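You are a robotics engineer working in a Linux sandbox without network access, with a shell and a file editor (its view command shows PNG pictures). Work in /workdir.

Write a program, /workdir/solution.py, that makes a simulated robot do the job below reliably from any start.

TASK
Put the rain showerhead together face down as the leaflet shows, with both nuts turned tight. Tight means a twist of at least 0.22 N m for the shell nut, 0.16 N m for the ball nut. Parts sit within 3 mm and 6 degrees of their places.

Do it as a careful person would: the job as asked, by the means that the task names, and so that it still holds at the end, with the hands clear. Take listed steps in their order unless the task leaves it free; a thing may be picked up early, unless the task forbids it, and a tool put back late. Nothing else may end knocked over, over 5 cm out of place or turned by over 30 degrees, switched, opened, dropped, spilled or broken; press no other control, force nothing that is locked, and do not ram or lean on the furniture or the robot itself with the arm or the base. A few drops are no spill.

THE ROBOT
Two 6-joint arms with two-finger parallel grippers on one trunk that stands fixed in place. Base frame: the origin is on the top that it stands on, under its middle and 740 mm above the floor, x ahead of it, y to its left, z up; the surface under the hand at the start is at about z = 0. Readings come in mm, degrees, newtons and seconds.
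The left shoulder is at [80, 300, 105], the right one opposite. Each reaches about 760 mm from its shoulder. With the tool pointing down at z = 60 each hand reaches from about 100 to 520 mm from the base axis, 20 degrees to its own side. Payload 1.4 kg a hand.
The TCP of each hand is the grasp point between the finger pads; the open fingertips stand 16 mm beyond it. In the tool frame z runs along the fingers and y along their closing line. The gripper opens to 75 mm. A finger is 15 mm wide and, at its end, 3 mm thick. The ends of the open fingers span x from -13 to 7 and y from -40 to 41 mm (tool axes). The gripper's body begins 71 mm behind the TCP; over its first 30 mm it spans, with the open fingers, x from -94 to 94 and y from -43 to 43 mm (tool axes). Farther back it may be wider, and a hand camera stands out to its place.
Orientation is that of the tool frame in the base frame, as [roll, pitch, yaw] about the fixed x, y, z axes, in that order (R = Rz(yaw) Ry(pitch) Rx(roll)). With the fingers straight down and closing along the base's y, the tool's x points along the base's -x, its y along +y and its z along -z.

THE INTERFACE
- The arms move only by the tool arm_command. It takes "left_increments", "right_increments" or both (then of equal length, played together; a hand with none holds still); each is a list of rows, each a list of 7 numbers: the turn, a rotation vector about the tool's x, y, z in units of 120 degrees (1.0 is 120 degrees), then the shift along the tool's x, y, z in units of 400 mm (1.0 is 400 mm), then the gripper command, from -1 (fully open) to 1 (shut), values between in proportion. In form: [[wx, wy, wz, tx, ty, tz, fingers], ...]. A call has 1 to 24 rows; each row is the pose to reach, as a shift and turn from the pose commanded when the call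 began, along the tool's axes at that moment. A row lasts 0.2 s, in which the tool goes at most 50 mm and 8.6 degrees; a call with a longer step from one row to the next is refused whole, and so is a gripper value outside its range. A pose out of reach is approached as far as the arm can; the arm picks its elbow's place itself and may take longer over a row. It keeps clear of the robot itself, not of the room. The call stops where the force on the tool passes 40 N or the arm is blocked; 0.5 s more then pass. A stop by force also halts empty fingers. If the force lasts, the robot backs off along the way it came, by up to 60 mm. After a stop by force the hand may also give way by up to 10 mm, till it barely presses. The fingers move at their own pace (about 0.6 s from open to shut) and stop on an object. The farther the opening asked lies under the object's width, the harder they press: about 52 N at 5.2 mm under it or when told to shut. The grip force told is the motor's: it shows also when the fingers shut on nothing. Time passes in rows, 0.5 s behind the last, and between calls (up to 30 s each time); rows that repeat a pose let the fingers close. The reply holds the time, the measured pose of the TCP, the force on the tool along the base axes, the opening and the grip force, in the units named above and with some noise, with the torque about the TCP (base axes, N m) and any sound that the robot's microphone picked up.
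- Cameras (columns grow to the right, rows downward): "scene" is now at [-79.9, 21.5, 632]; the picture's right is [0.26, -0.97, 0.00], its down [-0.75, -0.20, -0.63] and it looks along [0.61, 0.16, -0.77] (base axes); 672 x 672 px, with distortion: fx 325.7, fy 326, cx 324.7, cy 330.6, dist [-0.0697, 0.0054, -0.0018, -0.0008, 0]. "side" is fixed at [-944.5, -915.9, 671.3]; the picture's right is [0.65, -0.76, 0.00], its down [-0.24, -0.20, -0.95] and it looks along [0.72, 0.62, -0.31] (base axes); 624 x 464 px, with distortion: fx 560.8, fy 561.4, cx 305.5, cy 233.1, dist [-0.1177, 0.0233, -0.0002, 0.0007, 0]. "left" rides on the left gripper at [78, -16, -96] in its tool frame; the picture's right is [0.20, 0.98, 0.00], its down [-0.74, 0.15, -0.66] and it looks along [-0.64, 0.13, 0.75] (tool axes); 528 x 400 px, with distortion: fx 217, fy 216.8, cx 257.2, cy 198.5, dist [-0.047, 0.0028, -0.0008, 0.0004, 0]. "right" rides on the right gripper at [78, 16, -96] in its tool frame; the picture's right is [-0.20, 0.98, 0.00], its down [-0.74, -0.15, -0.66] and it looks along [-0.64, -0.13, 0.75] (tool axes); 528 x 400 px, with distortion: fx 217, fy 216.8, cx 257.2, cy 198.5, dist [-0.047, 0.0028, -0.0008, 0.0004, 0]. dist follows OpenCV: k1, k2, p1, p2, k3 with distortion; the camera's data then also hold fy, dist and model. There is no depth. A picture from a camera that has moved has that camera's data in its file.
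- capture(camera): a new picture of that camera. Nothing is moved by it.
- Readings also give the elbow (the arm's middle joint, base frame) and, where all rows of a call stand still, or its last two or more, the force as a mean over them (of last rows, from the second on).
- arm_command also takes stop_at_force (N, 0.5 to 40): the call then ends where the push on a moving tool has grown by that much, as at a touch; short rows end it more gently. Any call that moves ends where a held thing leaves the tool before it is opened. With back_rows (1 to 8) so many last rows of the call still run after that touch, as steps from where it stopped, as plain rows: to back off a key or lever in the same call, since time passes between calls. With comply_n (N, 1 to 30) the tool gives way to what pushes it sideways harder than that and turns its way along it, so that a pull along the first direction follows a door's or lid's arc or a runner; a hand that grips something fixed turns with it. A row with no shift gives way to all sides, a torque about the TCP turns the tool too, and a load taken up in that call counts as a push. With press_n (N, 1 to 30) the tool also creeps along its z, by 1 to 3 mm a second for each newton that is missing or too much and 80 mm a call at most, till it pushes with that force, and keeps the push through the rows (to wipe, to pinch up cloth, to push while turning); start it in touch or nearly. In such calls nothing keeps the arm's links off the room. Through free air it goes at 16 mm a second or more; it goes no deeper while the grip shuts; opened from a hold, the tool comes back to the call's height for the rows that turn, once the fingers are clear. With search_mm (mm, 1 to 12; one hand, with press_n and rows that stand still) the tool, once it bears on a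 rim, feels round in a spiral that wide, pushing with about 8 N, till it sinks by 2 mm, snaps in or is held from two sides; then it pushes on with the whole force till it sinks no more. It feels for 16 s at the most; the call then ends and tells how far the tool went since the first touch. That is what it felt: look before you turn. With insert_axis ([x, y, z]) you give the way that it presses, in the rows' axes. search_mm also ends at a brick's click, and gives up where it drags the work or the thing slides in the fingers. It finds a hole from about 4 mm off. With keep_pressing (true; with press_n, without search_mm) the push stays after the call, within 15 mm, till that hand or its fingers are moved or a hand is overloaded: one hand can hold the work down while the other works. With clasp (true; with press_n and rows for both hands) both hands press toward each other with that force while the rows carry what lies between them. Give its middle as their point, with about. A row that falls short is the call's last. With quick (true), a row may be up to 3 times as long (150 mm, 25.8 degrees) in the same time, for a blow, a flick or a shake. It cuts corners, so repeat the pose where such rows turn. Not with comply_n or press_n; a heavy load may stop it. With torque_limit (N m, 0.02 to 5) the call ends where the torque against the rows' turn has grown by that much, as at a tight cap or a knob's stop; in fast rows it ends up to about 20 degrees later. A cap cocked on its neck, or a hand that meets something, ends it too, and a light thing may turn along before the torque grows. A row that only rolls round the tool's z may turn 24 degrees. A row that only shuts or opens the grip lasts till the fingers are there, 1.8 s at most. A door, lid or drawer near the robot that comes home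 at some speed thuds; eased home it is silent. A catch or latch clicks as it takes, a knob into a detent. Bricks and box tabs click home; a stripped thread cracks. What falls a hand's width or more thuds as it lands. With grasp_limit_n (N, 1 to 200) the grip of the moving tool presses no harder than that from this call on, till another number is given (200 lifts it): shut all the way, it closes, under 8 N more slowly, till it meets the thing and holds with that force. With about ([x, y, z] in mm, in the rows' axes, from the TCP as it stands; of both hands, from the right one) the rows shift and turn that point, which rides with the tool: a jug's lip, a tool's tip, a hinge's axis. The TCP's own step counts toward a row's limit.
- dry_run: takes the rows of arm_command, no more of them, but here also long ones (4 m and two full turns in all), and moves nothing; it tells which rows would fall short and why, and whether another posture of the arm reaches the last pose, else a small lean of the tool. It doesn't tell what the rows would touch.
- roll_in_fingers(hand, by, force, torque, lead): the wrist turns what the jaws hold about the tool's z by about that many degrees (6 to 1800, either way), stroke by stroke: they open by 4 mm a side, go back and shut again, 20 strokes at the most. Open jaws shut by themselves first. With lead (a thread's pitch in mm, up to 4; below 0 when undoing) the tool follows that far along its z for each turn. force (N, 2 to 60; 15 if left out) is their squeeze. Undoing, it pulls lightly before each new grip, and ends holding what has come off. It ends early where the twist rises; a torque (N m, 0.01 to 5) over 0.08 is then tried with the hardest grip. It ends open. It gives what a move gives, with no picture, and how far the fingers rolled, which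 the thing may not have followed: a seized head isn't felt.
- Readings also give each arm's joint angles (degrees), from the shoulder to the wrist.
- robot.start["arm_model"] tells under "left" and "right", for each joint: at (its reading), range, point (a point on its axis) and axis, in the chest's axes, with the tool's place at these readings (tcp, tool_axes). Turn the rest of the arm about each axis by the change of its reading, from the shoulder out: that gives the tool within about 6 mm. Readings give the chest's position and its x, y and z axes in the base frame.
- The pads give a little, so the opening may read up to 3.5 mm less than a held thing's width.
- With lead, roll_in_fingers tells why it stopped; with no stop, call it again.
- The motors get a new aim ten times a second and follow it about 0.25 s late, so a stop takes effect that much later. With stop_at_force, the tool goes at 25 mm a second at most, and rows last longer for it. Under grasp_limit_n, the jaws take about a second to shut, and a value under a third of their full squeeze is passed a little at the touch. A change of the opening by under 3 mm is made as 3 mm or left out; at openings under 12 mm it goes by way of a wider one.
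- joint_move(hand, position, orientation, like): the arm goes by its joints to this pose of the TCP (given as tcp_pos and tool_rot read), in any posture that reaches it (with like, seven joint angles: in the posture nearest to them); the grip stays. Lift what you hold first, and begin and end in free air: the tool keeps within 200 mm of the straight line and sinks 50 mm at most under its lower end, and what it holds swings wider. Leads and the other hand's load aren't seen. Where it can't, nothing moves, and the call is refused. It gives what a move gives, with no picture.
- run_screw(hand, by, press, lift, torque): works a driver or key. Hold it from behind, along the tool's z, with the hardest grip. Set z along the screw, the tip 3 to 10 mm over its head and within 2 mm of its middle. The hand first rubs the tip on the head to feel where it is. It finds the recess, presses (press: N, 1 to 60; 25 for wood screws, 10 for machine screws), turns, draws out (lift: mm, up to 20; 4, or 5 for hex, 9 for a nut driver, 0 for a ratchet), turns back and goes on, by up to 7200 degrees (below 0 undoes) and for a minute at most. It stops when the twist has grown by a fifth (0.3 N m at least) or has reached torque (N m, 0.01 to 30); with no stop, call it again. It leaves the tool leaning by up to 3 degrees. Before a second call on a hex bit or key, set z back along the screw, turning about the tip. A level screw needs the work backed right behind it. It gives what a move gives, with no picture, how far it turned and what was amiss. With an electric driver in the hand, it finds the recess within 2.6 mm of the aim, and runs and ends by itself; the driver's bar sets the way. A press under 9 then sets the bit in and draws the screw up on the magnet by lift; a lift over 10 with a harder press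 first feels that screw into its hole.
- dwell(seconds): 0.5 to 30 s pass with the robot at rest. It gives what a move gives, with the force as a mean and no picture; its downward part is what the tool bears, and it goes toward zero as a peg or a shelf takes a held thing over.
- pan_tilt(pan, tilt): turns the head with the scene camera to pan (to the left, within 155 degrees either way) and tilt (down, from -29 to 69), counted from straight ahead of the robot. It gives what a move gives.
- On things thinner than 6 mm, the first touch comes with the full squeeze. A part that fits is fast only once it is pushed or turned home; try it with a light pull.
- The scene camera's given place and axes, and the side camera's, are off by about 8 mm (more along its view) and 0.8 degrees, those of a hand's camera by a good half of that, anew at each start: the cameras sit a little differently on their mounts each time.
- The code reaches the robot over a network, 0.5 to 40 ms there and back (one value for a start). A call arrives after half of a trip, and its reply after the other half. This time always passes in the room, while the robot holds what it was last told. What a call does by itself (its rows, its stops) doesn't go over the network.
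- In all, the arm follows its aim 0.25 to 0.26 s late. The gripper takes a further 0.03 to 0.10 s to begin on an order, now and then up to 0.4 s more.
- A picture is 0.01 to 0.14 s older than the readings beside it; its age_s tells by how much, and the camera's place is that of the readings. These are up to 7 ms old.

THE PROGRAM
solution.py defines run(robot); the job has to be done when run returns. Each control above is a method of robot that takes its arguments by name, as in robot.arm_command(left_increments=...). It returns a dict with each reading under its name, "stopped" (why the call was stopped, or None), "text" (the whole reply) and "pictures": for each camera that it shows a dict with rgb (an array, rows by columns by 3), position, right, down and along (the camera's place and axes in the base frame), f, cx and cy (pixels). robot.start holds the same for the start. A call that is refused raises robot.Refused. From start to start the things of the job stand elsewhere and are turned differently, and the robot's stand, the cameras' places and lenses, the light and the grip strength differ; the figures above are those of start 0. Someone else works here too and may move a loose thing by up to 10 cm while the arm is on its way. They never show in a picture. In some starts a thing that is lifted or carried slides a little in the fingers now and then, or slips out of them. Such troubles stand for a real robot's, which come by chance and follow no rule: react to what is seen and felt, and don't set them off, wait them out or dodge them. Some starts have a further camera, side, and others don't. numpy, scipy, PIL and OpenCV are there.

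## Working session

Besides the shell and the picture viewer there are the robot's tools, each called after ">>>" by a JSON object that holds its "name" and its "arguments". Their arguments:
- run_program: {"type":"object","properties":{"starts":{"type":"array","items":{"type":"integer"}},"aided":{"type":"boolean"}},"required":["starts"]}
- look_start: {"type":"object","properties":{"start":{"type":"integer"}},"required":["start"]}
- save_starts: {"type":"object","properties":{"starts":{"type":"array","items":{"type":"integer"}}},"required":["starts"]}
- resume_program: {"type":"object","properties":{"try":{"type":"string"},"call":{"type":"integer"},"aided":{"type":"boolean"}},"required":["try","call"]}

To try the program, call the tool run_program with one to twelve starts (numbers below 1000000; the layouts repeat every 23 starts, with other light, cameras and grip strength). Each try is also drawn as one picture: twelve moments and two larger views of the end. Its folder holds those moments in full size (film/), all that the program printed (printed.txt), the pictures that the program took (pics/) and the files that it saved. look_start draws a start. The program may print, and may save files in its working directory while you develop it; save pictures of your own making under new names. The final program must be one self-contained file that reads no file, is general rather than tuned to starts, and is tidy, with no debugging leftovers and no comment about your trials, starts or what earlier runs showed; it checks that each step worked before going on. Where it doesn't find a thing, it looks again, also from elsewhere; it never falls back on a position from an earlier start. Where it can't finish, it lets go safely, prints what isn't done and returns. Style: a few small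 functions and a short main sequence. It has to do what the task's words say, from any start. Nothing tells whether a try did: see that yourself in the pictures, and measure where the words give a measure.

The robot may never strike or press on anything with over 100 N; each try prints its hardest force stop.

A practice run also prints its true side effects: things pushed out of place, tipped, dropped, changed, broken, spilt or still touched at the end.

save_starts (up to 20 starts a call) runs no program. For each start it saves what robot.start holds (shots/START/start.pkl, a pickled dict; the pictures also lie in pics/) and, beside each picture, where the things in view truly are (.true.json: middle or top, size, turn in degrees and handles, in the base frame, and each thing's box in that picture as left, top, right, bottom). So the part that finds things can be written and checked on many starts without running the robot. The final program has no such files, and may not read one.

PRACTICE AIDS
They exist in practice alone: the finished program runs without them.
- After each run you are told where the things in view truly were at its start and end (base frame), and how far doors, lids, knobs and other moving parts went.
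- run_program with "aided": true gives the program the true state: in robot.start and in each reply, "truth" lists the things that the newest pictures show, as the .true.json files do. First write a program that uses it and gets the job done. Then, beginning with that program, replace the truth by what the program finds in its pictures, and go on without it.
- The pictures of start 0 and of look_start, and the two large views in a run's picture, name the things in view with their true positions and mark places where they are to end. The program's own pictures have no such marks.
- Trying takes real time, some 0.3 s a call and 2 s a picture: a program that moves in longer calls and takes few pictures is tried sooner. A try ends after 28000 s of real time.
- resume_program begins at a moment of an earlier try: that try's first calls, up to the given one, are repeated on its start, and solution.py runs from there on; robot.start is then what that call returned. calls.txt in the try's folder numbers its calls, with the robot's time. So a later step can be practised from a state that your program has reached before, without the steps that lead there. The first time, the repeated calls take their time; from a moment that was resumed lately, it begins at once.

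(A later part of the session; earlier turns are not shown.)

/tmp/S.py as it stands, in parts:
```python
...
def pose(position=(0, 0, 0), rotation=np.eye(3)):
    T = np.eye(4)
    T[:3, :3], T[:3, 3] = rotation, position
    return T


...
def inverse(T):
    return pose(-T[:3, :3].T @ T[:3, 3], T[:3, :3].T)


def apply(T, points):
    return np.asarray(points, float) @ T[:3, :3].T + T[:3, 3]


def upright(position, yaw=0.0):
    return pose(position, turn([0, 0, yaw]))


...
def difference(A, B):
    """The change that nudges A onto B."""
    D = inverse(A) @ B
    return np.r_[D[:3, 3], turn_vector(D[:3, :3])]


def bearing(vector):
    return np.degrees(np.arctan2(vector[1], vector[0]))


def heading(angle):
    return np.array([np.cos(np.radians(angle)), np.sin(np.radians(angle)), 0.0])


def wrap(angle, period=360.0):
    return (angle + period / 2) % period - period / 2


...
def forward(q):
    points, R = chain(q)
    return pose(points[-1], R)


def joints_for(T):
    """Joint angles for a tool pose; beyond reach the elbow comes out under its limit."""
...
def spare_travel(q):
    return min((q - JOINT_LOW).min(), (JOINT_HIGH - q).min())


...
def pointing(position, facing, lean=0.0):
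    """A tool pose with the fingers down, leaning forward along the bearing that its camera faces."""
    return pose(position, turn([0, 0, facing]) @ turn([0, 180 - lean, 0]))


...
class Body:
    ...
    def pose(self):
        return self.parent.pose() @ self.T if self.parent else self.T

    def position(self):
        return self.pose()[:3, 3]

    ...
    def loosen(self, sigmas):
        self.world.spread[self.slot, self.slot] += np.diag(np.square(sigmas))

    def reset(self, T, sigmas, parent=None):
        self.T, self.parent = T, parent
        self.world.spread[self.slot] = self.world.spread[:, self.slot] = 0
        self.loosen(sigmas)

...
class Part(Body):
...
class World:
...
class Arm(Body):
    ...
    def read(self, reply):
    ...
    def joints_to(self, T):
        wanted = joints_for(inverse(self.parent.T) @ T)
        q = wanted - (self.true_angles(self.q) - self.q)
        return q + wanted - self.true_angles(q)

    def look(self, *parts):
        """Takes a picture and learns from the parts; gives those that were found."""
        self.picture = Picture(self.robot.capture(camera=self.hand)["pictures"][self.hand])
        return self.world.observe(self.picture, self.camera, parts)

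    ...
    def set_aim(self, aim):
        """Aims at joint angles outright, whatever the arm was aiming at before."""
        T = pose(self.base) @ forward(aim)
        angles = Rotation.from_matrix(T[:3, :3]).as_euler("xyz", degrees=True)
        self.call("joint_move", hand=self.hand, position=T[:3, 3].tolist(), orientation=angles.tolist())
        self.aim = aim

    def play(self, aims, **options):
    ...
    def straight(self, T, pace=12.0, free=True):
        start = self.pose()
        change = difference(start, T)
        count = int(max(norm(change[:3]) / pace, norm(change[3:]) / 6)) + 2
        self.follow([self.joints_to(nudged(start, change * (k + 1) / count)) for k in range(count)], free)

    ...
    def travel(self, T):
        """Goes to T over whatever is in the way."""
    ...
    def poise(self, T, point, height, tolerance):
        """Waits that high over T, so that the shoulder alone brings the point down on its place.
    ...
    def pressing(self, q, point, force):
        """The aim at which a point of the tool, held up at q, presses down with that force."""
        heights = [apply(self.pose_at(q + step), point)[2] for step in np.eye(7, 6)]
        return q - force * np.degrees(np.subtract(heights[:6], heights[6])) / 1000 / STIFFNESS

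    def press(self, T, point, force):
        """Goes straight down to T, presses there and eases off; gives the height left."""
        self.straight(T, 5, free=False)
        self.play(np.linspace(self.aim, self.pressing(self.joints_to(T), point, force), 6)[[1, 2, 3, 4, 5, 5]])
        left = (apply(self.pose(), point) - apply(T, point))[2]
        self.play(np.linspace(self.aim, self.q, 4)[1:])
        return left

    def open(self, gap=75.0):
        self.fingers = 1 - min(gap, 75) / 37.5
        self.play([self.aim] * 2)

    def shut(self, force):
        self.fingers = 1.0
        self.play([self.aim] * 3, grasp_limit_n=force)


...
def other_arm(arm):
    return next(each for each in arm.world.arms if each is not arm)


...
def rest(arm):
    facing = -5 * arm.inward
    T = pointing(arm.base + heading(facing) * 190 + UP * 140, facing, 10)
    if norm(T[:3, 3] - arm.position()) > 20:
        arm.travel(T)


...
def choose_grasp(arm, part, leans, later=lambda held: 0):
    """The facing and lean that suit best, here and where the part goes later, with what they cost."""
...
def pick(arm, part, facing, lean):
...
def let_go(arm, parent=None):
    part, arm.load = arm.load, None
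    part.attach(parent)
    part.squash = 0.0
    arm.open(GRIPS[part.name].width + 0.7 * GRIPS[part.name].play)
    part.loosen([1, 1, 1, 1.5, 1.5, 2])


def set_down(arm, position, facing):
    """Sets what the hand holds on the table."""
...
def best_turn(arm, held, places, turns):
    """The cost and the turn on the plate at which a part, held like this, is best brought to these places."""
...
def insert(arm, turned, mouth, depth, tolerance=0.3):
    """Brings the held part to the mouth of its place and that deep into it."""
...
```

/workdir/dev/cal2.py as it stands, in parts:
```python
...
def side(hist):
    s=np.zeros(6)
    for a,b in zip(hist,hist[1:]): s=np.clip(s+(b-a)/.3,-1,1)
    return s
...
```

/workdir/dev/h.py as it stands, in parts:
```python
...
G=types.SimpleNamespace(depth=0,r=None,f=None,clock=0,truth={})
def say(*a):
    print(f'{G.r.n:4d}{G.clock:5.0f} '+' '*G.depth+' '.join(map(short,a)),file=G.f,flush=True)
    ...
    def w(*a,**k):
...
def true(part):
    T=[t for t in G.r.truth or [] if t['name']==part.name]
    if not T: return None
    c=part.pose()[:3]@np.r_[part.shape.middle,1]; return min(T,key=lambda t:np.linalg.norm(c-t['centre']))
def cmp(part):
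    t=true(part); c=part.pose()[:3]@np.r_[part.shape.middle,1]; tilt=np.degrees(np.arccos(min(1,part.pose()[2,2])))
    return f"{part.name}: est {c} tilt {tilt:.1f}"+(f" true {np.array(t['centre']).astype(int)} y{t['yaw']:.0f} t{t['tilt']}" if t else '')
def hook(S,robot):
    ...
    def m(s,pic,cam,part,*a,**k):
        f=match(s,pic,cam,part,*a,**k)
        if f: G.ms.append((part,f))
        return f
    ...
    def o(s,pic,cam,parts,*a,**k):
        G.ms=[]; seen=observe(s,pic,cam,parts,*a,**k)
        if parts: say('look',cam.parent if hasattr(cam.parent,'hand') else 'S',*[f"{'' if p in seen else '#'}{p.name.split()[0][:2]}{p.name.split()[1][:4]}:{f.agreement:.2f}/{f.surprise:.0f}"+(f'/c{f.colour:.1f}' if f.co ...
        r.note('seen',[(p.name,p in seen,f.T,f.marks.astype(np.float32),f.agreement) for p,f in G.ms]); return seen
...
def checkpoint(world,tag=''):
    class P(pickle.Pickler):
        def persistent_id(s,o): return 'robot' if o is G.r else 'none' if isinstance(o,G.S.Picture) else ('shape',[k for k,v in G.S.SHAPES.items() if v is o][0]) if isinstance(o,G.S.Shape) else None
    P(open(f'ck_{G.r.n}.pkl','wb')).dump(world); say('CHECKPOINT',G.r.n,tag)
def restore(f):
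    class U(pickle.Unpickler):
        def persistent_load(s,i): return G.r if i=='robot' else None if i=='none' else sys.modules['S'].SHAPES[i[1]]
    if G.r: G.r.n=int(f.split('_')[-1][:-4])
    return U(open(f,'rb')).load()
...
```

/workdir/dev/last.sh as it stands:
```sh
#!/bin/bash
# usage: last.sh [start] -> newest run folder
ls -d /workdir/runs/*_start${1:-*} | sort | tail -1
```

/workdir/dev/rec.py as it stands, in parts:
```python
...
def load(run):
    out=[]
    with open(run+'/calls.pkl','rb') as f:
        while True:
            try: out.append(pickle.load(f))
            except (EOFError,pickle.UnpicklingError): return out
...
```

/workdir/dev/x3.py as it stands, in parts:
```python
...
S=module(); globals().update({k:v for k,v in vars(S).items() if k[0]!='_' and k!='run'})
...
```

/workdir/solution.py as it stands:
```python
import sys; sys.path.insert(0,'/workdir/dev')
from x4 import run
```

View /workdir/m1.png

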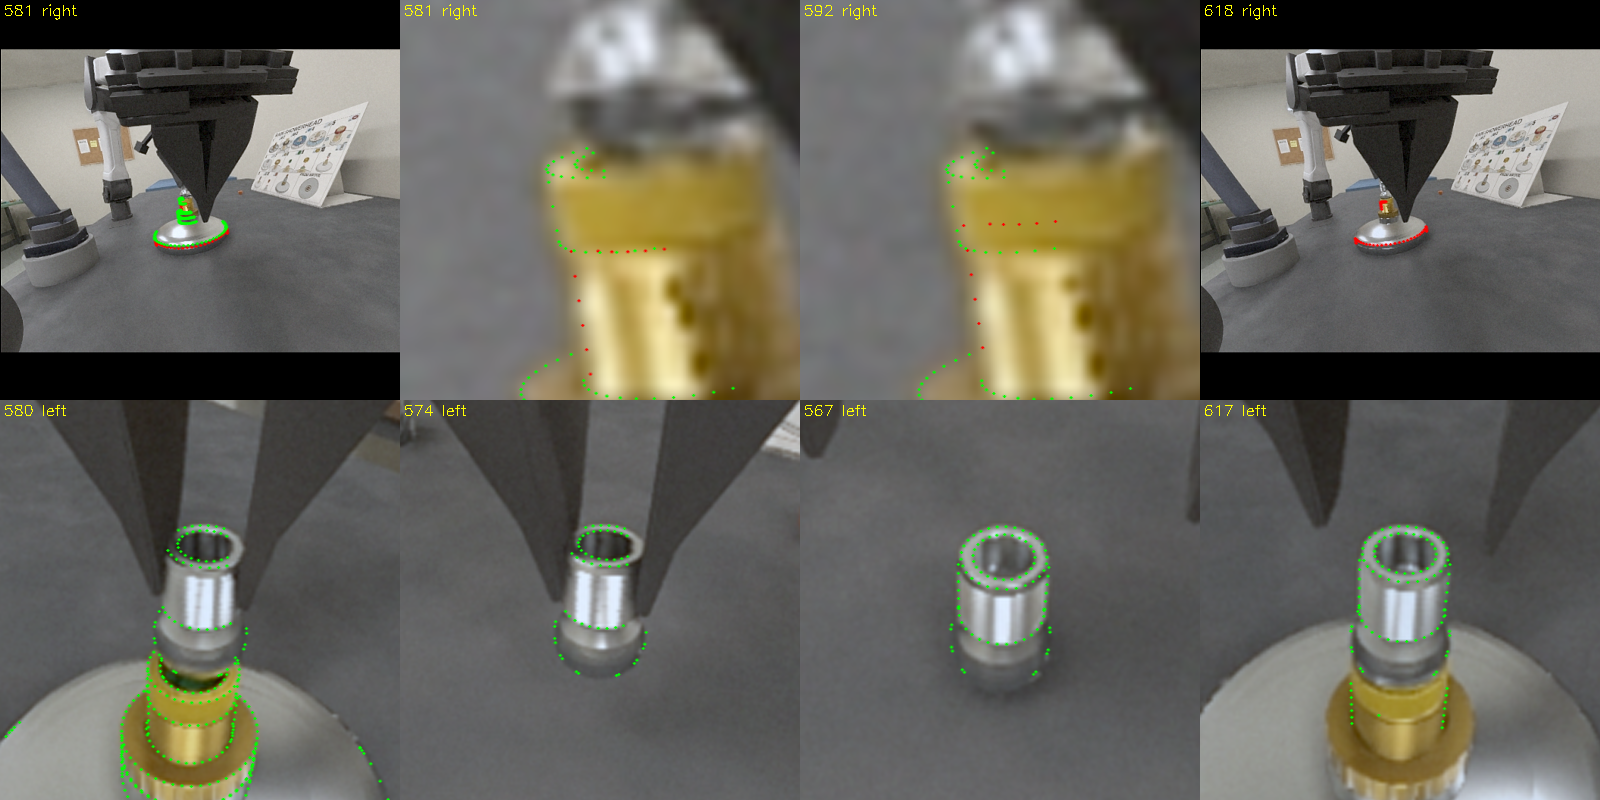

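```bash
cd /workdir
cat > dev/x4.py <<'E'
from x3 import *
def run(robot):
    r=hook(S,robot); w=restore('/workdir/runs/033_start13/ck_619.pkl'); arm=w.arms[0]; plate=w.plate; o=w.arms[1]
    P=lambda n:[p for p in w.parts if p.name==n][0]; R=range(0,360,15); o.fingers=-1
    f0=bearing(plate.position()-arm.base)
    at=lambda tw,z:pointing(plate.position()*[1,1,0]+UP*z,f0+tw,0)@pose(-TIP)
    part=P('ball nut'); c,f,l=S.choose_grasp(arm,part,(15,25,35,45)); S.pick(arm,part,f,l); S.set_down(arm,np.array([330.,330,0]),5); say(cmp(part))
    mouth=UP*121; GRIPS['ball nut']=Grip(35,12,40)
    cost,facing,lean=S.choose_grasp(arm,part,(0,),lambda held:S.best_turn(arm,held,[mouth,mouth+UP*10],R)[0])
    S.pick(arm,part,facing,lean); say(cmp(part),'held',part.T[:3,3])
    c,turned=S.best_turn(arm,part.T,[mouth,mouth+UP*10],R)
    on=lambda p:plate.pose()@upright((0,0,0),turned)@pose(p)@inverse(part.T)
    arm.travel(on(mouth+UP*15)); say(arm.q)
    o.travel(pointing([300,-190,130],45,40))
    arm.look(plate,part); checkpoint(w); j=P('ball joint'); fitted=[P(n) for n in ('back shell','shell nut','ball seat','ball joint')]
    for z in (121,95,87,78):
        for k in range(2):
            arm.look(plate,part,*fitted); o.look(part,*fitted); arm.poise(on(UP*z),part.T[:3,3],3,.6)
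        arm.dip(on(UP*z),part.T[:3,3],beyond=4); say(cmp(j),cmp(plate))
    arm.press(on(UP*72),part.T[:3,3],4); o.look(part); say(str(true(part))); checkpoint(w)
    def go(a,b,z,F=0):
        qs=[arm.joints_to(at(t,z)) for t in np.linspace(a,b,int(abs(a-b)/10)+2)]
        sides=np.sign(np.diff(qs,axis=0)); aims=[arm.led(q,s)+arm.pressing(q,TIP,F)-q for q,s in zip(qs[1:],sides)]
        arm.play(aims+aims[-1:],quick=True); t=true(part); p=true(plate)
        say(b,apply(arm.pose(),TIP),'lag',(arm.aim-arm.q)[5],'Mz',G.reply['left_moment'][2],arm.gap,'nut',np.array(t['centre']).astype(int),int(t['yaw']),t['tilt'],'plate',np.array(p['centre'][:2]).astype(int),int(p['yaw']))
        return G.reply['left_moment'][2]
    tw=wrap(bearing(-arm.pose()[:3,0])-f0); z=apply(arm.pose(),TIP)[2]
    for k in range(14):
        while tw>-95:
            b=max(tw-100,-100); m=go(tw,b,z,4); tw=b
            if m>.25: break
        arm.open(50); z=true(part)['centre'][2]-4
        go(tw,100,z); tw=100; arm.shut(50); checkpoint(w)
        if m>.25: break
    for a,F in zip(range(100,-100,-12),(0,3,6,9,12,15,18,21,25,30,30,0)): go(a,a-12,z,F)
E
```

```text
(no output)
```

>>> {"name": "resume_program", "arguments": {"try": "033_start13", "call": 619, "aided": true}}

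```text
start 13: the program crashed; ended at 919 s after 0 calls; force stops 0; side effects: none; picture: runs/034_start13/film.png
truly, at the start (base frame, mm): face plate middle [418.0, 245.0, 38.0], turned -14.0 degrees; nozzle pad middle [269.0, 127.0, 10.0], turned 145.0 degrees; nozzle pad middle [332.0, -129.0, 10.0], turned 88.0 degrees; nozzle pad middle [211.0, -151.0, 10.0], turned -127.0 degrees; nozzle pad middle [562.0, 162.0, 10.0], turned 153.0 degrees; nozzle pad middle [393.0, -59.0, 10.0], turned -95.0 degrees; nozzle pad middle [522.0, -162.0, 10.0], turned 8.0 degrees; jet ring middle [492.0, -71.0, 4.0], turned 59.0 degrees; spreader disc middle [204.0, 500.0, 7.0], turned 125.0 degrees; stem seal middle [201.0, 232.0, 4.0], turned 120.0 degrees; back shell middle [553.0, 727.0, 17.0], turned 141.0 degrees; flow limiter middle [373.0, -234.0, 6.0], turned -136.0 degrees; ball seat middle [120.0, 149.0, 5.0], turned -25.0 degrees; ball joint middle [408.0, 361.0, 20.0], turned 119.0 degrees; inlet strainer middle [548.0, 304.0, 8.0], turned -42.0 degrees; shell nut middle [227.0, 347.0, 5.0], turned 40.0 degrees
truly, at the end (base frame, mm): face plate middle [228.0, -4.0, 38.0], turned -67.0 degrees; back shell middle [228.0, -4.0, 31.0], turned 34.0 degrees; flow limiter middle [228.0, -3.0, 74.0], turned -99.0 degrees; ball seat middle [228.0, -3.0, 81.0], turned 43.0 degrees; ball joint middle [231.0, -9.0, 105.0], turned 42.0 degrees; inlet strainer middle [548.0, 304.0, 8.0], turned -42.0 degrees; shell nut middle [228.0, -4.0, 54.0], turned -81.0 degrees
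Traceback (most recent call last):
  File "/workdir/dev/x4.py", line 7, in run
    part=P('ball nut'); c,f,l=S.choose_grasp(arm,part,(15,25,35,45)); S.pick(arm,part,f,l); S.set_down(arm,np.array([330.,330,0]),5); say(cmp(part))
  File "/workdir/dev/x4.py", line 4, in <lambda>
    P=lambda n:[p for p in w.parts if p.name==n][0]; R=range(0,360,15); o.fingers=-1
               ~~~~~~~~~~~~~~~~~~~~~~~~~~~~~~~~~^^^
IndexError: list index out of range
```

```bash
cd /workdir && cut -c1-220 $(dev/last.sh)/trace.txt | grep -v "travel\|poise"
```

```text
(no output)
```

```bash
cd /workdir && ls runs/034_start13 runs/034_start13/film runs/034_start13/pics | head -40; cat > /tmp/a.py <<'E'
import sys; sys.path.insert(0,'/workdir/dev')
from rec import load
for run in ('033','034'):
  for e in load(f'/workdir/runs/{run}_start13'):
    d=e['data']; r=d.get('reply',d) if isinstance(d,dict) else {}
    if (e['n']>=612 or run=='034') and r.get('truth'): print(run,e['n'],r.get('clock'),[t for t in r['truth'] if t['name']=='ball joint'])
E
python /tmp/a.py
```

```text
runs/034_start13:
S.py
calls.pkl
calls.txt
film
film.png
printed.txt
solution.py
trace.txt

runs/034_start13/film:
00_717s.png
01_717s.png
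02_759s.png
03_759s.png
04_800s.png
05_800s.png
06_844s.png
07_844s.png
08_889s.png
09_889s.png
10_919s.png
11_919s.png
033 612 912.7 [{'name': 'ball joint', 'centre': [229.0, -3.0, 102.0], 'size': [25.0, 25.0, 39.0], 'yaw': 40.0, 'tilt': 2, 'foot_top_z': [82.0, 122.0]}]
033 613 914.2 [{'name': 'ball joint', 'centre': [229.0, -3.0, 102.0], 'size': [25.0, 25.0, 39.0], 'yaw': 40.0, 'tilt': 2, 'foot_top_z': [82.0, 121.0]}]
033 614 None [{'name': 'ball joint', 'centre': [229.0, -3.0, 102.0], 'size': [25.0, 25.0, 39.0], 'yaw': 40.0, 'tilt': 2, 'foot_top_z': [82.0, 121.0]}]
033 615 915.4 [{'name': 'ball joint', 'centre': [229.0, -3.0, 101.0], 'size': [25.0, 25.0, 39.0], 'yaw': 39.0, 'tilt': 0, 'foot_top_z': [82.0, 121.0]}]
033 616 917.2 [{'name': 'ball joint', 'centre': [229.0, -3.0, 101.0], 'size': [25.0, 25.0, 39.0], 'yaw': 39.0, 'tilt': 0, 'foot_top_z': [82.0, 121.0]}]
033 617 None [{'name': 'ball joint', 'centre': [229.0, -3.0, 101.0], 'size': [25.0, 25.0, 39.0], 'yaw': 39.0, 'tilt': 0, 'foot_top_z': [82.0, 121.0]}]
033 618 None [{'name': 'ball joint', 'centre': [229.0, -3.0, 101.0], 'size': [25.0, 25.0, 39.0], 'yaw': 39.0, 'tilt': 0, 'foot_top_z': [82.0, 121.0]}]
033 619 918.7 [{'name': 'ball joint', 'centre': [229.0, -3.0, 101.0], 'size': [25.0, 25.0, 39.0], 'yaw': 39.0, 'tilt': 0, 'foot_top_z': [82.0, 121.0]}]
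034 0 918.6 [{'name': 'ball joint', 'centre': [231.0, -9.0, 105.0], 'size': [25.0, 25.0, 39.0], 'yaw': 42.0, 'tilt': 0, 'foot_top_z': [86.0, 125.0]}]ls: cannot access 'runs/034_start13/pics': No such file or directory
```

```bash
cd /workdir && python - <<'E'
s=open('dev/x4.py').read()
s=s.replace('033_start13/ck_619','033_start13/ck_564')
s=s.replace("    part=P('ball nut'); c,f,l","""    p=Part(w,'ball nut'); p.known=True; w.parts.append(p); p.reset(upright((548,569,0)),[1,1,.1,.05,.05,2])
    S.watch=lambda a,t,d=0:a.travel(pointing([300,-190,130],45,40))
    fit(w,P('ball joint'),(0,0,86),3.5,(0,0,82),R); say(str(true(P('ball joint'))))
    part=P('ball nut'); c,f,l""")
open('dev/x4.py','w').write(s)
E
```

```text
(no output)
```

>>> {"name": "resume_program", "arguments": {"try": "033_start13", "call": 564, "aided": true}}

```text
start 13: the program crashed; ended at 999 s after 128 calls; force stops 0; side effects: rain union is still touched; picture: runs/035_start13/film.png
truly, at the start (base frame, mm): face plate middle [418.0, 245.0, 38.0], turned -14.0 degrees; nozzle pad middle [269.0, 127.0, 10.0], turned 145.0 degrees; nozzle pad middle [332.0, -129.0, 10.0], turned 88.0 degrees; nozzle pad middle [211.0, -151.0, 10.0], turned -127.0 degrees; nozzle pad middle [562.0, 162.0, 10.0], turned 153.0 degrees; nozzle pad middle [393.0, -59.0, 10.0], turned -95.0 degrees; nozzle pad middle [522.0, -162.0, 10.0], turned 8.0 degrees; jet ring middle [492.0, -71.0, 4.0], turned 59.0 degrees; spreader disc middle [204.0, 500.0, 7.0], turned 125.0 degrees; stem seal middle [201.0, 232.0, 4.0], turned 120.0 degrees; back shell middle [553.0, 727.0, 17.0], turned 141.0 degrees; flow limiter middle [373.0, -234.0, 6.0], turned -136.0 degrees; ball seat middle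 [120.0, 149.0, 5.0], turned -25.0 degrees; ball joint middle [408.0, 361.0, 20.0], turned 119.0 degrees; inlet strainer middle [548.0, 304.0, 8.0], turned -42.0 degrees; shell nut middle [227.0, 347.0, 5.0], turned 40.0 degrees
truly, at the end (base frame, mm): face plate middle [228.0, -3.0, 38.0], turned -66.0 degrees; back shell middle [228.0, -3.0, 31.0], turned 34.0 degrees; flow limiter middle [228.0, -3.0, 74.0], turned -99.0 degrees; ball seat middle [228.0, -3.0, 81.0], turned 43.0 degrees; ball joint middle [228.0, -2.0, 101.0], turned 41.0 degrees; inlet strainer middle [548.0, 304.0, 8.0], turned -42.0 degrees; shell nut middle [228.0, -3.0, 54.0], turned -81.0 degrees; ball nut middle [228.0, -3.0, 87.0], turned -48.0 degrees
Traceback (most recent call last):
  File "/workdir/dev/x4.py", line 33, in run
    b=max(tw-100,-100); m=go(tw,b,z,4); tw=b
                          ~~^^^^^^^^^^
  File "/workdir/dev/x4.py", line 27, in go
    arm.play(aims+aims[-1:],quick=True); t=true(part); p=true(plate)
    ~~~~~~~~^^^^^^^^^^^^^^^^^^^^^^^^^^^
  File "/workdir/runs/035_start13/S.py", line 737, in play
    raise Trouble(f"the {self.hand} arm stopped: {reply['stopped'] or 'out of reach'}")
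S.Trouble: the left arm stopped: out of reach
```

```bash
cd /workdir && cut -c1-200 $(dev/last.sh)/trace.txt | grep -v "travel\|poise"
```

```text
 565  839 choose_grasp L ball_joint (15,0,25,35,45) . = (2.22,9.96,15) [0]
 565  839 >pick L ball_joint 9.96 15
 567  844  look L
 567  844  look L bajoin:0.86/2
 569  846  look L bajoin:0.81/1
 571  849  dip L [406.2 360.6  39. ] [ 1.2  0.  16. ] = 1.15 [1] [ 1.2 -0.   0.5] [-3.3 -0.6  0.7] 
 572  851  shut L 25 = None [1] 19.80 20.30
 574  852  look L bajoin:0.70/3
 574  852 ball joint: est [407.5 360.8  44.3] tilt 2.6 true [407 361  43] y119 t1 held [ 7.8 -0.8 37.6]
 578  863 look L faplat:0.76/7 bajoin:0.83/2
 578  863 >insert L 105 [ 0.  0. 86.] 3.50
 580  864  look L faplat:0.60/16 bajoin:0.77/1 bashel:0.62/5 baseat:0.84/0 shnut:0.77/1
 581  864  look R faplat:0.49/4 bajoin:0.59/7 bashel:0.85/4 baseat:0.79/1 shnut:0.88/0
 584  870  dip L [226.4   0.2 125. ] [ 6.9 -1.1 38.5] 5.50 = -0.25 [1] [-0.2 -0.3  0.2] [-0.4  0.5  0.8] ball joint: est [228.3  -3.3 105.1] tilt 0.3 true [229  -2 105] y44 t1
 586  871  look L faplat:0.68/7 bajoin:0.83/0 bashel:0.65/5 baseat:0.84/1 shnut:0.84/1
 587  871  look R faplat:0.42/5 bajoin:0.62/5 bashel:0.81/4 baseat:0.74/1 shnut:0.88/0
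 588  873  dip L [226.    0.4 125.3] [ 6.8 -1.2 38.8] 5.50 = -2.04 [1] [-2.  -0.2 -0.1] [-0.3  2.5  0.2] ball joint: est [227.5  -3.5 103.4] tilt 0.5 true [228  -3 104] y44 t1
 590  874  look L faplat:0.67/2 bajoin:0.81/0 bashel:0.63/2 baseat:0.84/1 shnut:0.77/1
 591  874  look R faplat:0.49/3 bajoin:0.56/1 bashel:0.84/4 baseat:0.74/3 shnut:0.91/0
 592  876  dip L [226.5   0.6 125.1] [ 6.8 -1.1 38.7] 5.50 = -1.55 [1] [-1.5 -0.3 -0.1] [-0.3  1.7  0.5] ball joint: est [227.7  -3.2 103.9] tilt 0.4 true [228  -3 104] y44 t1
 594  878  look L faplat:0.49/9 bajoin:0.80/1 bashel:0.63/6 baseat:0.70/2 shnut:0.85/1
 595  878  look R faplat:0.49/3 bajoin:0.69/2 bashel:0.85/3 baseat:0.80/1 shnut:0.87/0
 604  893  dip L [227.1   0.6 125.2] [ 6.7 -1.2 38.7] 5.50 = -0.39 [1] [-0.5  1.5 -0.4] [-1.8  3.7 -0.1] ball joint: est [228.8  -4.6 105. ] tilt 0.6 true [229  -3 105] y41 t2
 606  894  look L faplat:0.72/7 bajoin:0.83/0 bashel:0.58/7 baseat:0.61/1 shnut:0.82/1
 607  894  look R faplat:0.54/4 bajoin:0.57/2 bashel:0.81/5 baseat:0.79/1 shnut:0.88/0
 609  898  dip L [227.    0.1 125.2] [ 6.5 -0.9 38.8] 5.50 = -2.72 [1] [-2.8  0.2  0.1] [-2.   3.2 -1.2] ball joint: est [228.7  -3.8 102.7] tilt 0.3 true [229  -3 103] y41 t2
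 609  898 face plate: est [228.6  -3.7  38.1] tilt 0.1 true [228  -4  38] y-67 t0
 610  899 dip L [227.    0.1 121.2] [ 6.5 -0.9 38.8] 6 = -0.34 [1] [-0.3  0.1 -0. ] [-1.9  5.3  0.5] ball joint: est [228.6  -3.9 101.1] tilt 0.5 true [229  -3 102] y41 t2
 611  899 look R faplat:0.60/2 bajoin:0.62/2
 612  901 ball joint: est [228.8  -3.9 100.6] tilt 0.6 true [229  -3 101] y42 t0
 614  902 look L faplat:0.64/1 bajoin:0.85/2
 615  902 look R faplat:0.59/1 bajoin:0.59/2
 615  902 DONE ball joint: est [229.3  -3.3 100.5] tilt 0.8 true [229  -3 101] y42 t0 [-0.1  0.7 81.1] face plate: est [228.6  -3.5  38.1] tilt 0.1 true [228  -4  38] y-67 t0
 616  904 CHECKPOINT 616 ball joint
 616  904 {'name': 'ball joint', 'centre': [229.0, -3.0, 101.0], 'size': [25.0, 25.0, 39.0], 'yaw': 42.0, 'tilt': 0, 'foot_top_z': [82.0, 121.0]}
 616  904 choose_grasp L ball_nut (15,25,35,45) = (6.26,28.86,25) [0]
 616  904 >pick L ball_nut 28.86 25
 618  909  look L banut:0.86/10
 623  915  look L banut:0.82/1
 632  930  dip L [547.7 570.1  24.6] [ 2.1  0.  16. ] = -2.76 [1] [-3.1  1.3 -0.6] [-7.2 -4.2 -1.2] 
 633  933  shut L 30 = None [1] 34.20 25.90
 635  934  look L banut:0.77/1
 635  934 >set_down L [330. 330.   0.] 5
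 638  942  dip L [325.7 329.8  21.5] [ 4.8  0.1 21.4] 2 = 0.72 [1] [ 0.8 -0.1 -0.4] [-5.3  0.7  3.1] ball nut: est [330.2 329.7  16.6] tilt 0.2 true [330 330  16] y-19 t0
 641  945  look L banut:0.84/2
 641  945 ball nut: est [329.5 329.7  15.9] tilt 0.0 true [330 330  16] y-19 t0
 641  945 choose_grasp L ball_nut (0) . = (18.17,6.28,0) [0]
 641  945 >pick L ball_nut 6.28 0
 643  947  look L instra:0.78/2
 643  947  look L banut:0.88/0
 645  949  look L banut:0.79/0
 646  951  dip L [329.9 329.7  27.3] [ 0.  0. 16.] = -0.49 [1] [-0.5  0.2  0.4] [-3.7  0.1  0.2] 
 647  953  shut L 40 = None [1] 33.90 31.70
 649  954  look L banut:0.77/0
 649  954 ball nut: est [330.7 330.   50.7] tilt 0.2 true [331 331  51] y-19 t0 held [ 0.3 -0.1 26.9]
 651  962 [ -57.5   13.7   79.8   83.1   -2.1 -106.9]
 653  964 look L faplat:0.88/3 banut:0.82/0
 653  964 CHECKPOINT 653 
 654  964 look L faplat:0.86/1 banut:0.83/0 bashel:0.62/5 shnut:0.81/1/c0.8 baseat:0.52/8 bajoin:0.82/1
 655  964 look R banut:0.70/7 bashel:0.81/3 shnut:0.86/0 baseat:0.77/1 bajoin:0.51/1
 658  967 look L faplat:0.80/2 banut:0.77/1 bashel:0.72/1 shnut:0.83/1/c0.8 baseat:0.60/1 bajoin:0.83/0
 659  967 look R banut:0.70/3 bashel:0.79/4 shnut:0.85/0 baseat:0.79/0 bajoin:0.57/2
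 660  969 dip L [228.6  -2.9 147.6] [ 0.4 -0.1 26.6] 4 = -4.48 [1] [-4.6 -0.3 -0.4] [-1.3  3.7 -1.4] ball nut: est [228.1  -3.7 132.5] tilt 1.0 true [228  -3 132] y32 t1
 660  969 ball joint: est [229.4  -3.  100.7] tilt 0.4 true [229  -3 101] y42 t0 face plate: est [228.5  -3.3  38.1] tilt 0.0 true [228  -4  38] y-67 t0
 661  969 look L faplat:0.84/2 banut:0.75/1 bashel:0.66/1 shnut:0.83/0 baseat:0.55/1
 662  969 look R banut:0.80/1 bashel:0.82/3 shnut:0.84/0 baseat:0.76/1 bajoin:0.44/8
 671  981 look L faplat:0.86/2 banut:0.85/2 bashel:0.70/1 shnut:0.72/1 baseat:0.75/2 bajoin:0.55/3
 672  981 look R banut:0.73/3 bashel:0.82/4 shnut:0.84/0 baseat:0.76/1
 675  986 dip L [228.4  -2.7 121.6] [ 0.4 -0.  26.5] 4 = -3.62 [1] [-3.7 -0.4 -0.7] [-1.5  3.2 -0.9] ball nut: est [227.5  -3.3 107.3] tilt 0.6 true [228  -3 107] y33 t0
 675  986 ball joint: est [229.2  -2.7 100.5] tilt 0.2 true [228  -3 101] y42 t0 face plate: est [228.3  -3.2  38.1] tilt 0.0 true [228  -4  38] y-67 t0
 676  986 look L faplat:0.89/1 banut:0.89/1 bashel:0.62/1 shnut:0.74/1 bajoin:0.69/1
 677  986 look R banut:0.78/1 bashel:0.78/2 shnut:0.85/0 baseat:0.70/1
 678  986 look L faplat:0.85/1 banut:0.88/1 bashel:0.63/1 shnut:0.77/1/c0.8 bajoin:0.71/0
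 679  986 look R banut:0.75/1 bashel:0.82/1 shnut:0.83/0 baseat:0.68/1
 680  988 dip L [228.4  -2.6 113.6] [ 0.4  0.  26.6] 4 = -3.33 [1] [-3.4  0.  -0.2] [-1.6  1.9  1.2] ball nut: est [228.3  -3.4  99.6] tilt 2.0 true [228  -3 100] y33 t1
 680  988 ball joint: est [229.2  -2.5 100.5] tilt 0.6 true [228  -2 101] y42 t0 face plate: est [228.3  -3.   38.1] tilt 0.0 true [228  -4  38] y-67 t0
 681  988 look L faplat:0.95/5 banut:0.77/0 bashel:0.69/1 shnut:0.78/1 bajoin:0.63/1
 682  988 look R banut:0.76/2 bashel:0.79/1 shnut:0.82/1 baseat:0.90/2 bajoin:0.70/6
 684  990 look L faplat:0.95/2 banut:0.68/0 bashel:0.71/1 shnut:0.77/1/c0.8 bajoin:0.67/3
 685  990 look R banut:0.71/2 bashel:0.79/2 shnut:0.82/1 baseat:0.85/2/c0.8 bajoin:0.69/4
 686  991 dip L [228.2  -2.5 104.7] [ 0.3  0.1 26.7] 4 = -2.93 [1] [-3.  -0.1 -0.1] [-2.1  2.3  0.6] ball nut: est [228.   -2.8  91. ] tilt 0.8 true [228  -3  91] y33 t0
 686  991 ball joint: est [229.   -2.4 100.6] tilt 1.1 true [228  -2 101] y41 t0 face plate: est [228.1  -2.9  38.1] tilt 0.1 true [228  -4  38] y-67 t0
 689  996 press L [228.2  -2.6  98.7] [ 0.3  0.1 26.7] 4 = -1.17 [3] [-0.8  0.5  0. ] ball nut: est [228.4  -3.2  87.1] tilt 0.1 true [228  -3  88] y33 t0
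 690  996 look R banut:0.76/1
 690  996 {'name': 'ball nut', 'centre': [228.0, -3.0, 88.0], 'size': [35.0, 35.0, 32.0], 'yaw': 33.0, 'tilt': 0, 'foot_top_z': [72.0, 104.0]}
 690  996 CHECKPOINT 690 
 691  998 TEXT left hand out of reach, approached as far as the arm can: row 10 (row 10: the arm would meet the other arm; short by 1.0 mm and 8.0 degrees)
```

```bash
cd /workdir && python - <<'E'
s=open('dev/x4.py').read()
s=s.replace('033_start13/ck_564','035_start13/ck_690')
a=s.index("    p=Part(w,'ball nut')"); b=s.index("    def go(")
s=s[:a]+"    rest(o); part=arm.load\n"+s[b:]
s+='''    S.let_go(arm,plate); arm.straight(at(-40,135)); plate.loosen([3,3,0,0,0,4]); arm.look(part,plate); say(cmp(part),cmp(plate),cmp(P('ball joint'))); checkpoint(w)
    S.watch=lambda a,t,d=0:a.travel(pointing([300,-200,170],45,40))
    part=P('inlet strainer'); fit(w,part,(0,0,121),2,(0,0,113),R); say(str(true(part)))
    arm.fingers=1-10/37.5; arm.travel(at(0,142)); arm.look(plate,part)
    arm.poise(at(0,part.position()[2]+part.shape.height),TIP,4,.7)
    for F in (8,20): arm.press(at(0,129),TIP,F); say(str(true(part)))
    arm.straight(at(0,140)); rest(arm)
'''
open('dev/x4.py','w').write(s)
E
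```

```text
(no output)
```

>>> {"name": "resume_program", "arguments": {"try": "035_start13", "call": 690, "aided": true}}

```text
start 13: the program crashed; ended at 1153 s after 90 calls; force stops 0; side effects: rain strainer is still touched; picture: runs/036_start13/film.png
truly, at the start (base frame, mm): face plate middle [418.0, 245.0, 38.0], turned -14.0 degrees; nozzle pad middle [269.0, 127.0, 10.0], turned 145.0 degrees; nozzle pad middle [332.0, -129.0, 10.0], turned 88.0 degrees; nozzle pad middle [211.0, -151.0, 10.0], turned -127.0 degrees; nozzle pad middle [562.0, 162.0, 10.0], turned 153.0 degrees; nozzle pad middle [393.0, -59.0, 10.0], turned -95.0 degrees; nozzle pad middle [522.0, -162.0, 10.0], turned 8.0 degrees; jet ring middle [492.0, -71.0, 4.0], turned 59.0 degrees; spreader disc middle [204.0, 500.0, 7.0], turned 125.0 degrees; stem seal middle [201.0, 232.0, 4.0], turned 120.0 degrees; back shell middle [553.0, 727.0, 17.0], turned 141.0 degrees; flow limiter middle [373.0, -234.0, 6.0], turned -136.0 degrees; ball seat middle [120.0, 149.0, 5.0], turned -25.0 degrees; ball joint middle [408.0, 361.0, 20.0], turned 119.0 degrees; inlet strainer middle [548.0, 304.0, 8.0], turned -42.0 degrees; shell nut middle [227.0, 347.0, 5.0], turned 40.0 degrees
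truly, at the end (base frame, mm): face plate middle [225.0, -7.0, 38.0], turned 146.0 degrees; back shell middle [225.0, -6.0, 31.0], turned -114.0 degrees; ball seat middle [226.0, -7.0, 81.0], turned -105.0 degrees; ball joint middle [226.0, -7.0, 101.0], turned -107.0 degrees; inlet strainer middle [225.0, -7.0, 121.0], turned -106.0 degrees; shell nut middle [225.0, -7.0, 54.0], turned 132.0 degrees; ball nut middle [225.0, -7.0, 83.0], turned -117.0 degrees
Traceback (most recent call last):
  File "/workdir/dev/x4.py", line 28, in run
    for F in (8,20): arm.press(at(0,129),TIP,F); say(str(true(part)))
                     ~~~~~~~~~^^^^^^^^^^^^^^^^^
  File "/workdir/dev/h.py", line 30, in w
    try: r=fn(*a,**k)
           ~~^^^^^^^^
  File "/workdir/runs/036_start13/S.py", line 825, in press
    self.play(np.linspace(self.aim, self.pressing(self.joints_to(T), point, force), 6)[[1, 2, 3, 4, 5, 5]])
    ~~~~~~~~~^^^^^^^^^^^^^^^^^^^^^^^^^^^^^^^^^^^^^^^^^^^^^^^^^^^^^^^^^^^^^^^^^^^^^^^^^^^^^^^^^^^^^^^^^^^^^^
  File "/workdir/runs/036_start13/S.py", line 737, in play
    raise Trouble(f"the {self.hand} arm stopped: {reply['stopped'] or 'out of reach'}")
S.Trouble: the left arm stopped: out of reach
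```

```bash
cd /workdir && cut -c1-200 $(dev/last.sh)/trace.txt | grep -v "travel\|poise\|CHECK\|shut L 50\| 100 \["
```

```text
 692 1001 18.98 [227.9  -2.6  81.3] lag 1.35 Mz 0.10 34.10 nut [228  -3  87] -68 0 plate [228  -3] -66
 693 1004 -81.02 [228.6  -3.4  80.4] lag 1.50 Mz 0.13 34.10 nut [228  -3  87] -168 0 plate [228  -3] -66
 694 1005 -100 [228.7  -3.7  80.3] lag 1.72 Mz 0.10 34.10 nut [228  -3  87] 174 0 plate [228  -3] -66
 698 1015 0 [228.6  -1.1  83.2] lag 1.01 Mz 0.10 33.10 nut [230  -3  86] 75 0 plate [230  -3] -68
 699 1018 -100 [230.6  -5.7  82.7] lag 1.07 Mz 0.11 33.30 nut [228  -6  87] -25 1 plate [228  -6] -71
 703 1029 0 [227.   -4.7  81.5] lag 1.45 Mz 0.08 33.90 nut [227  -6  86] -125 0 plate [228  -6] -71
 704 1032 -100 [227.9  -6.   80.7] lag 1.06 Mz 0.10 33.90 nut [227  -6  85] 134 0 plate [227  -6] -71
 708 1042 0 [226.8  -4.7  80.8] lag 1.44 Mz 0.06 33.80 nut [227  -5  85] 35 0 plate [227  -5] -71
 709 1045 -100 [227.7  -5.9  80.1] lag 1.07 Mz 0.10 33.80 nut [227  -5  84] -65 0 plate [227  -6] -72
 713 1056 0 [227.2  -5.1  79.9] lag 1.33 Mz 0.10 33.30 nut [227  -5  84] -164 0 plate [227  -5] -72
 714 1059 -100 [226.6  -5.1  79.6] lag 1.00 Mz 0.14 33.30 nut [226  -5  84] 95 1 plate [226  -5] -72
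 718 1069 0 [224.2  -4.8  79.5] lag 3.54 Mz 0.46 33.90 nut [224  -5  83] -2 0 plate [224  -5] -99
 722 1076 88 [226.4  -5.8  80. ] lag 3.04 Mz 0.34 33.30 nut [225  -7  83] -12 0 plate [225  -7] -109
 723 1077 76 [228.3  -6.2  79.7] lag 3.29 Mz 0.43 33.30 nut [227  -7  83] -23 0 plate [227  -7] -120
 724 1078 64 [228.1  -5.8  79.6] lag 3.81 Mz 0.57 33.30 nut [225  -6  83] -35 0 plate [225  -6] -132
 725 1079 52 [227.   -6.4  79.2] lag 4.60 Mz 0.67 33.30 nut [224  -7  83] -46 0 plate [224  -7] -143
 726 1080 40 [227.2  -6.2  79. ] lag 4.96 Mz 0.71 33.30 nut [224  -6  83] -57 0 plate [224  -6] -154
 727 1081 28 [227.3  -5.8  78.7] lag 5.23 Mz 0.87 33.30 nut [224  -5  83] -69 0 plate [224  -5] -166
 728 1082 16 [225.8  -7.1  78.5] lag 5.95 Mz 0.89 33.30 nut [223  -6  83] -80 0 plate [223  -6] -177
 729 1084 4 [225.5  -6.5  78. ] lag 6.49 Mz 1.04 33.40 nut [223  -5  83] -91 0 plate [223  -5] 172
 730 1085 -8 [225.   -7.2  74.3] lag 4.04 Mz 0.50 33.90 nut [223  -5  83] -91 0 plate [223  -5] 172
 731 1086 -20 [224.2  -7.6  71.7] lag 5.12 Mz 0.77 33.00 nut [223  -5  83] -91 0 plate [223  -5] 172
 732 1087 -32 [221.7  -8.3  71.1] lag 7.08 Mz 1.14 33.00 nut [222  -5  83] -99 0 plate [222  -5] 164
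 733 1088 -44 [225.4  -8.9  73.8] lag 2.28 Mz 0.24 33.00 nut [225  -7  83] -117 0 plate [225  -7] 147
 736 1091 look L banut:0.58/9 faplat:0.66/14
 736 1091 ball nut: est [223.9  -9.5  77.1] tilt 3.2 true [225  -7  83] y-117 t0 face plate: est [231.2  -3.2  38.1] tilt 0.1 true [225  -7  38] y146 t0 ball joint: est [232.1  -2.9 100.6] tilt 1.1 tr
 736 1091 choose_grasp L inlet_strainer (15,0,25,35,45) . = (2.45,0.43,15) [0]
 736 1091 >pick L inlet_strainer 0.43 15
 738 1097  look L
 738 1097  look L instra:0.96/0
 740 1098  look L instra:0.89/1
 743 1104  dip L [545.1 302.   25.5] [ 1.2  0.  16. ] = -1.81 [1] [-1.9  0.5  0.7] [-5.9  0.1  1.2] 
 744 1106  shut L 15 = None [1] 17.90 13.20
 746 1108  look L instra:0.84/1
 746 1108 inlet strainer: est [549.2 302.5  34.1] tilt 1.0 true [549 303  34] y-42 t0 held [ 3.1  0.1 22.6]
 750 1117 look L faplat:0.90/13 instra:0.80/1
 750 1117 >insert L 330 [  0.   0. 121.] 2
 752 1119  look L faplat:0.80/7 instra:0.80/0 #bashel:0.65/63 #baseat:0.58/18/c0.0 bajoin:0.42/21 #shnut:0.71/33 #banut:0.34/11
 753 1119  look R #faplat:0.39/21 instra:0.81/6 #bashel:0.75/32 #baseat:0.65/9/c0.0 bajoin:0.52/5 shnut:0.75/14 #banut:0.30/18
 762 1134  dip L [227.9  -1.9 145.1] [ 1.8  0.6 24.3] 4 = -0.45 [1] [-0.4 -0.7 -0.5] [-2.7  6.2  0.1] inlet strainer: est [229.1  -5.6 128.2] tilt 0.3 true [228  -4 129] y-102 t2
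 764 1136  look L faplat:0.87/8 instra:0.77/0 #bashel:0.66/42 #baseat:0.64/25/c0.0 bajoin:0.45/24 shnut:0.76/15 #banut:0.32/14
 765 1136  look R faplat:0.52/8 #instra:0.62/33 #bashel:0.75/64 #baseat:0.61/3/c0.0 bajoin:0.53/14 #shnut:0.75/29 #banut:0.42/14
 767 1139  dip L [227.6  -6.6 145.4] [ 1.4  0.6 24.8] 4 = -4.76 [1] [-4.7 -0.3 -0.1] [-1.7  3.4 -0.4] inlet strainer: est [229.2 -11.1 123.9] tilt 1.2 true [226  -7 123] y-108 t3
 767 1139 face plate: est [229.3 -11.2  38. ] tilt 0.1 true [225  -7  38] y146 t0
 768 1141 dip L [227.6  -6.6 137.4] [ 1.4  0.6 24.8] 6 = 2.26 [1] [ 2.3 -0.3 -0. ] [-2.9  6.6  2.3] inlet strainer: est [229.  -10.9 122.9] tilt 1.4 true [227  -7 122] y-108 t3
 769 1141 look R faplat:0.47/4 instra:0.48/14
 770 1142 inlet strainer: est [227.9 -10.9 121.9] tilt 1.9 true [225  -7 121] y-106 t0
 772 1144 look L faplat:0.81/12 instra:0.86/7
 773 1144 look R faplat:0.58/3 instra:0.85/1
 773 1144 DONE inlet strainer: est [225.1  -9.8 121. ] tilt 0.6 true [225  -7 121] y-106 t0 [ -1.4  -4.6 113.3] face plate: est [230.  -10.2  38. ] tilt 0.1 true [225  -7  38] y146 t0
 774 1145 {'name': 'inlet strainer', 'centre': [225.0, -7.0, 121.0], 'size': [19.0, 19.0, 16.0], 'yaw': -106.0, 'tilt': 0, 'foot_top_z': [113.0, 129.0]}
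 776 1147 look L faplat:0.60/17 instra:0.88/14/c0.8
 779 1153  TEXT left hand out of reach, approached as far as the arm can: row 4 (row 4: the arm would meet the other arm; short by 3.0 mm and 0.0 degrees)
 780 1153 !press Trouble('the left arm stopped: out of reach')
```

```bash
cd /workdir
cat > dev/x5.py <<'E'
from x3 import *
def run(robot):
    r=hook(S,robot); w=World(); L,R=[Arm(w,r,h) for h in BASES]; rng=np.random.default_rng(1); out=[]
    for a in w.arms: a.set_aim(a.q-[0,4,0,0,0,0]); a.parent.T=pose(a.base); a.errors*=0; rest(a)
    def probe(a,T,n=2):
        q=joints_for(inverse(pose(a.base))@T)
        if spare_travel(q)<1: return
        lo,hi=0,1
        for k in range(n):
            ss=np.linspace(lo,hi,25)[1:]; qs=[a.aim+(q-a.aim)*s for s in ss]
            st=np.array([difference(forward(a.aim),forward(x)) for x in qs])
            t=robot.dry_run(**{a.hand+'_increments':np.c_[st[:,3:]/120,st[:,:3]/400,-np.ones(24)].tolist()})['text']
            out.append((a.hand,qs,other_arm(a).aim,other_arm(a).q,t))
            import re; m=re.search(r'rows? (\d+)',t)
            if not m or 'meet' not in t: return
            i=int(m[1])-1; lo,hi=(ss[i-1] if i else lo),ss[i]
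    for k in range(140):
        az=rng.uniform(-60,140); p=R.base+heading(az)*rng.uniform(60,170)+UP*rng.uniform(15,120)
        probe(R,pointing(p,az+rng.uniform(-100,100),rng.choice([0,0,15,30])))
    for k in range(140):
        p=np.array([rng.uniform(-20,110),rng.uniform(-110,60),rng.uniform(15,140)])
        probe(R,pointing(p,bearing(p-R.base)+rng.uniform(-100,100),rng.choice([0,0,15,30])))
    for z,tw,lean in ((130,0,0),(130,80,0),(130,-80,10),(110,0,30),(100,-30,45)):
        L.travel(pointing([230,0,z],-60+tw,lean))
        for k in range(50):
            p=np.array([rng.uniform(150,340),rng.uniform(-120,-20),rng.uniform(50,200)])
            probe(R,pointing(p,bearing(p-R.base)+rng.uniform(-80,80),rng.uniform(0,70)))
    pickle.dump(out,open('/workdir/dev/probe.pkl','wb'))
E
sed -i 's/x4/x5/' solution.py
```

```text
(no output)
```

>>> {"name": "run_program", "arguments": {"starts": [13]}}

```text
start 13: the program ran to its end; ended at 45 s after 832 calls; force stops 0; side effects: none; picture: runs/037_start13/film.png
truly, at the start (base frame, mm): face plate middle [418.0, 245.0, 38.0], turned -14.0 degrees; nozzle pad middle [269.0, 127.0, 10.0], turned 145.0 degrees; nozzle pad middle [332.0, -129.0, 10.0], turned 88.0 degrees; nozzle pad middle [211.0, -151.0, 10.0], turned -127.0 degrees; nozzle pad middle [562.0, 162.0, 10.0], turned 153.0 degrees; nozzle pad middle [393.0, -59.0, 10.0], turned -95.0 degrees; nozzle pad middle [522.0, -162.0, 10.0], turned 8.0 degrees; jet ring middle [492.0, -71.0, 4.0], turned 59.0 degrees; spreader disc middle [204.0, 500.0, 7.0], turned 125.0 degrees; stem seal middle [201.0, 232.0, 4.0], turned 120.0 degrees; back shell middle [553.0, 727.0, 17.0], turned 141.0 degrees; flow limiter middle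 [373.0, -234.0, 6.0], turned -136.0 degrees; ball seat middle [120.0, 149.0, 5.0], turned -25.0 degrees; ball joint middle [408.0, 361.0, 20.0], turned 119.0 degrees; inlet strainer middle [548.0, 304.0, 8.0], turned -42.0 degrees; shell nut middle [227.0, 347.0, 5.0], turned 40.0 degrees
truly, at the end (base frame, mm): face plate middle [418.0, 245.0, 38.0], turned -14.0 degrees; nozzle pad middle [269.0, 127.0, 10.0], turned 145.0 degrees; nozzle pad middle [332.0, -129.0, 10.0], turned 88.0 degrees; nozzle pad middle [211.0, -151.0, 10.0], turned -127.0 degrees; nozzle pad middle [562.0, 162.0, 10.0], turned 153.0 degrees; nozzle pad middle [393.0, -59.0, 10.0], turned -95.0 degrees; nozzle pad middle [522.0, -162.0, 10.0], turned 8.0 degrees; jet ring middle [492.0, -71.0, 4.0], turned 59.0 degrees; spreader disc middle [204.0, 500.0, 7.0], turned 125.0 degrees; stem seal middle [201.0, 232.0, 4.0], turned 120.0 degrees; back shell middle [553.0, 727.0, 17.0], turned 141.0 degrees; flow limiter middle [373.0, -234.0, 6.0], turned -136.0 degrees; ball seat middle [120.0, 149.0, 5.0], turned -25.0 degrees; ball joint middle [408.0, 361.0, 20.0], turned 119.0 degrees; inlet strainer middle [548.0, 304.0, 8.0], turned -42.0 degrees; shell nut middle [227.0, 347.0, 5.0], turned 40.0 degrees
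```

```bash
cd /workdir && python - <<'E'
import pickle,collections,re
o=pickle.load(open('dev/probe.pkl','rb')); print(len(o))
c=collections.Counter(re.sub(r'[\d.]+','N',x[4])[:110] for x in o)
for k,v in c.most_common(6): print(v,repr(k))
print([x[4] for x in o if 'meet' in x[4]][0][:600])
E
```

```text
823
212 'every row is in reach'
57 'right hand would fall short: row N, N, N, N, N, N, N, N, N, N, N, N, N, N, N, N, N, N, N, N, N, N, N, N (row N'
46 "right hand would fall short: row N, N, N (row N: the arm would meet the robot's body; short by N mm and N degr"
31 "right hand would fall short: row N (row N: the arm would meet the robot's body; short by N mm and N degrees; n"
27 'right hand would fall short: row N, N, N (row N: the arm would meet the other arm; short by N mm and N degrees'
26 "right hand would fall short: row N, N (row N: the arm would meet the robot's body; short by N mm and N degrees"
right hand would fall short: row 24 (row 24: the arm would meet the robot's body; short by 5.0 mm and 1.0 degrees; no clear posture reaches the last pose from here; it does with the tool turned by [-15.0, 3.0, 0.0] degrees about the base axes)
```

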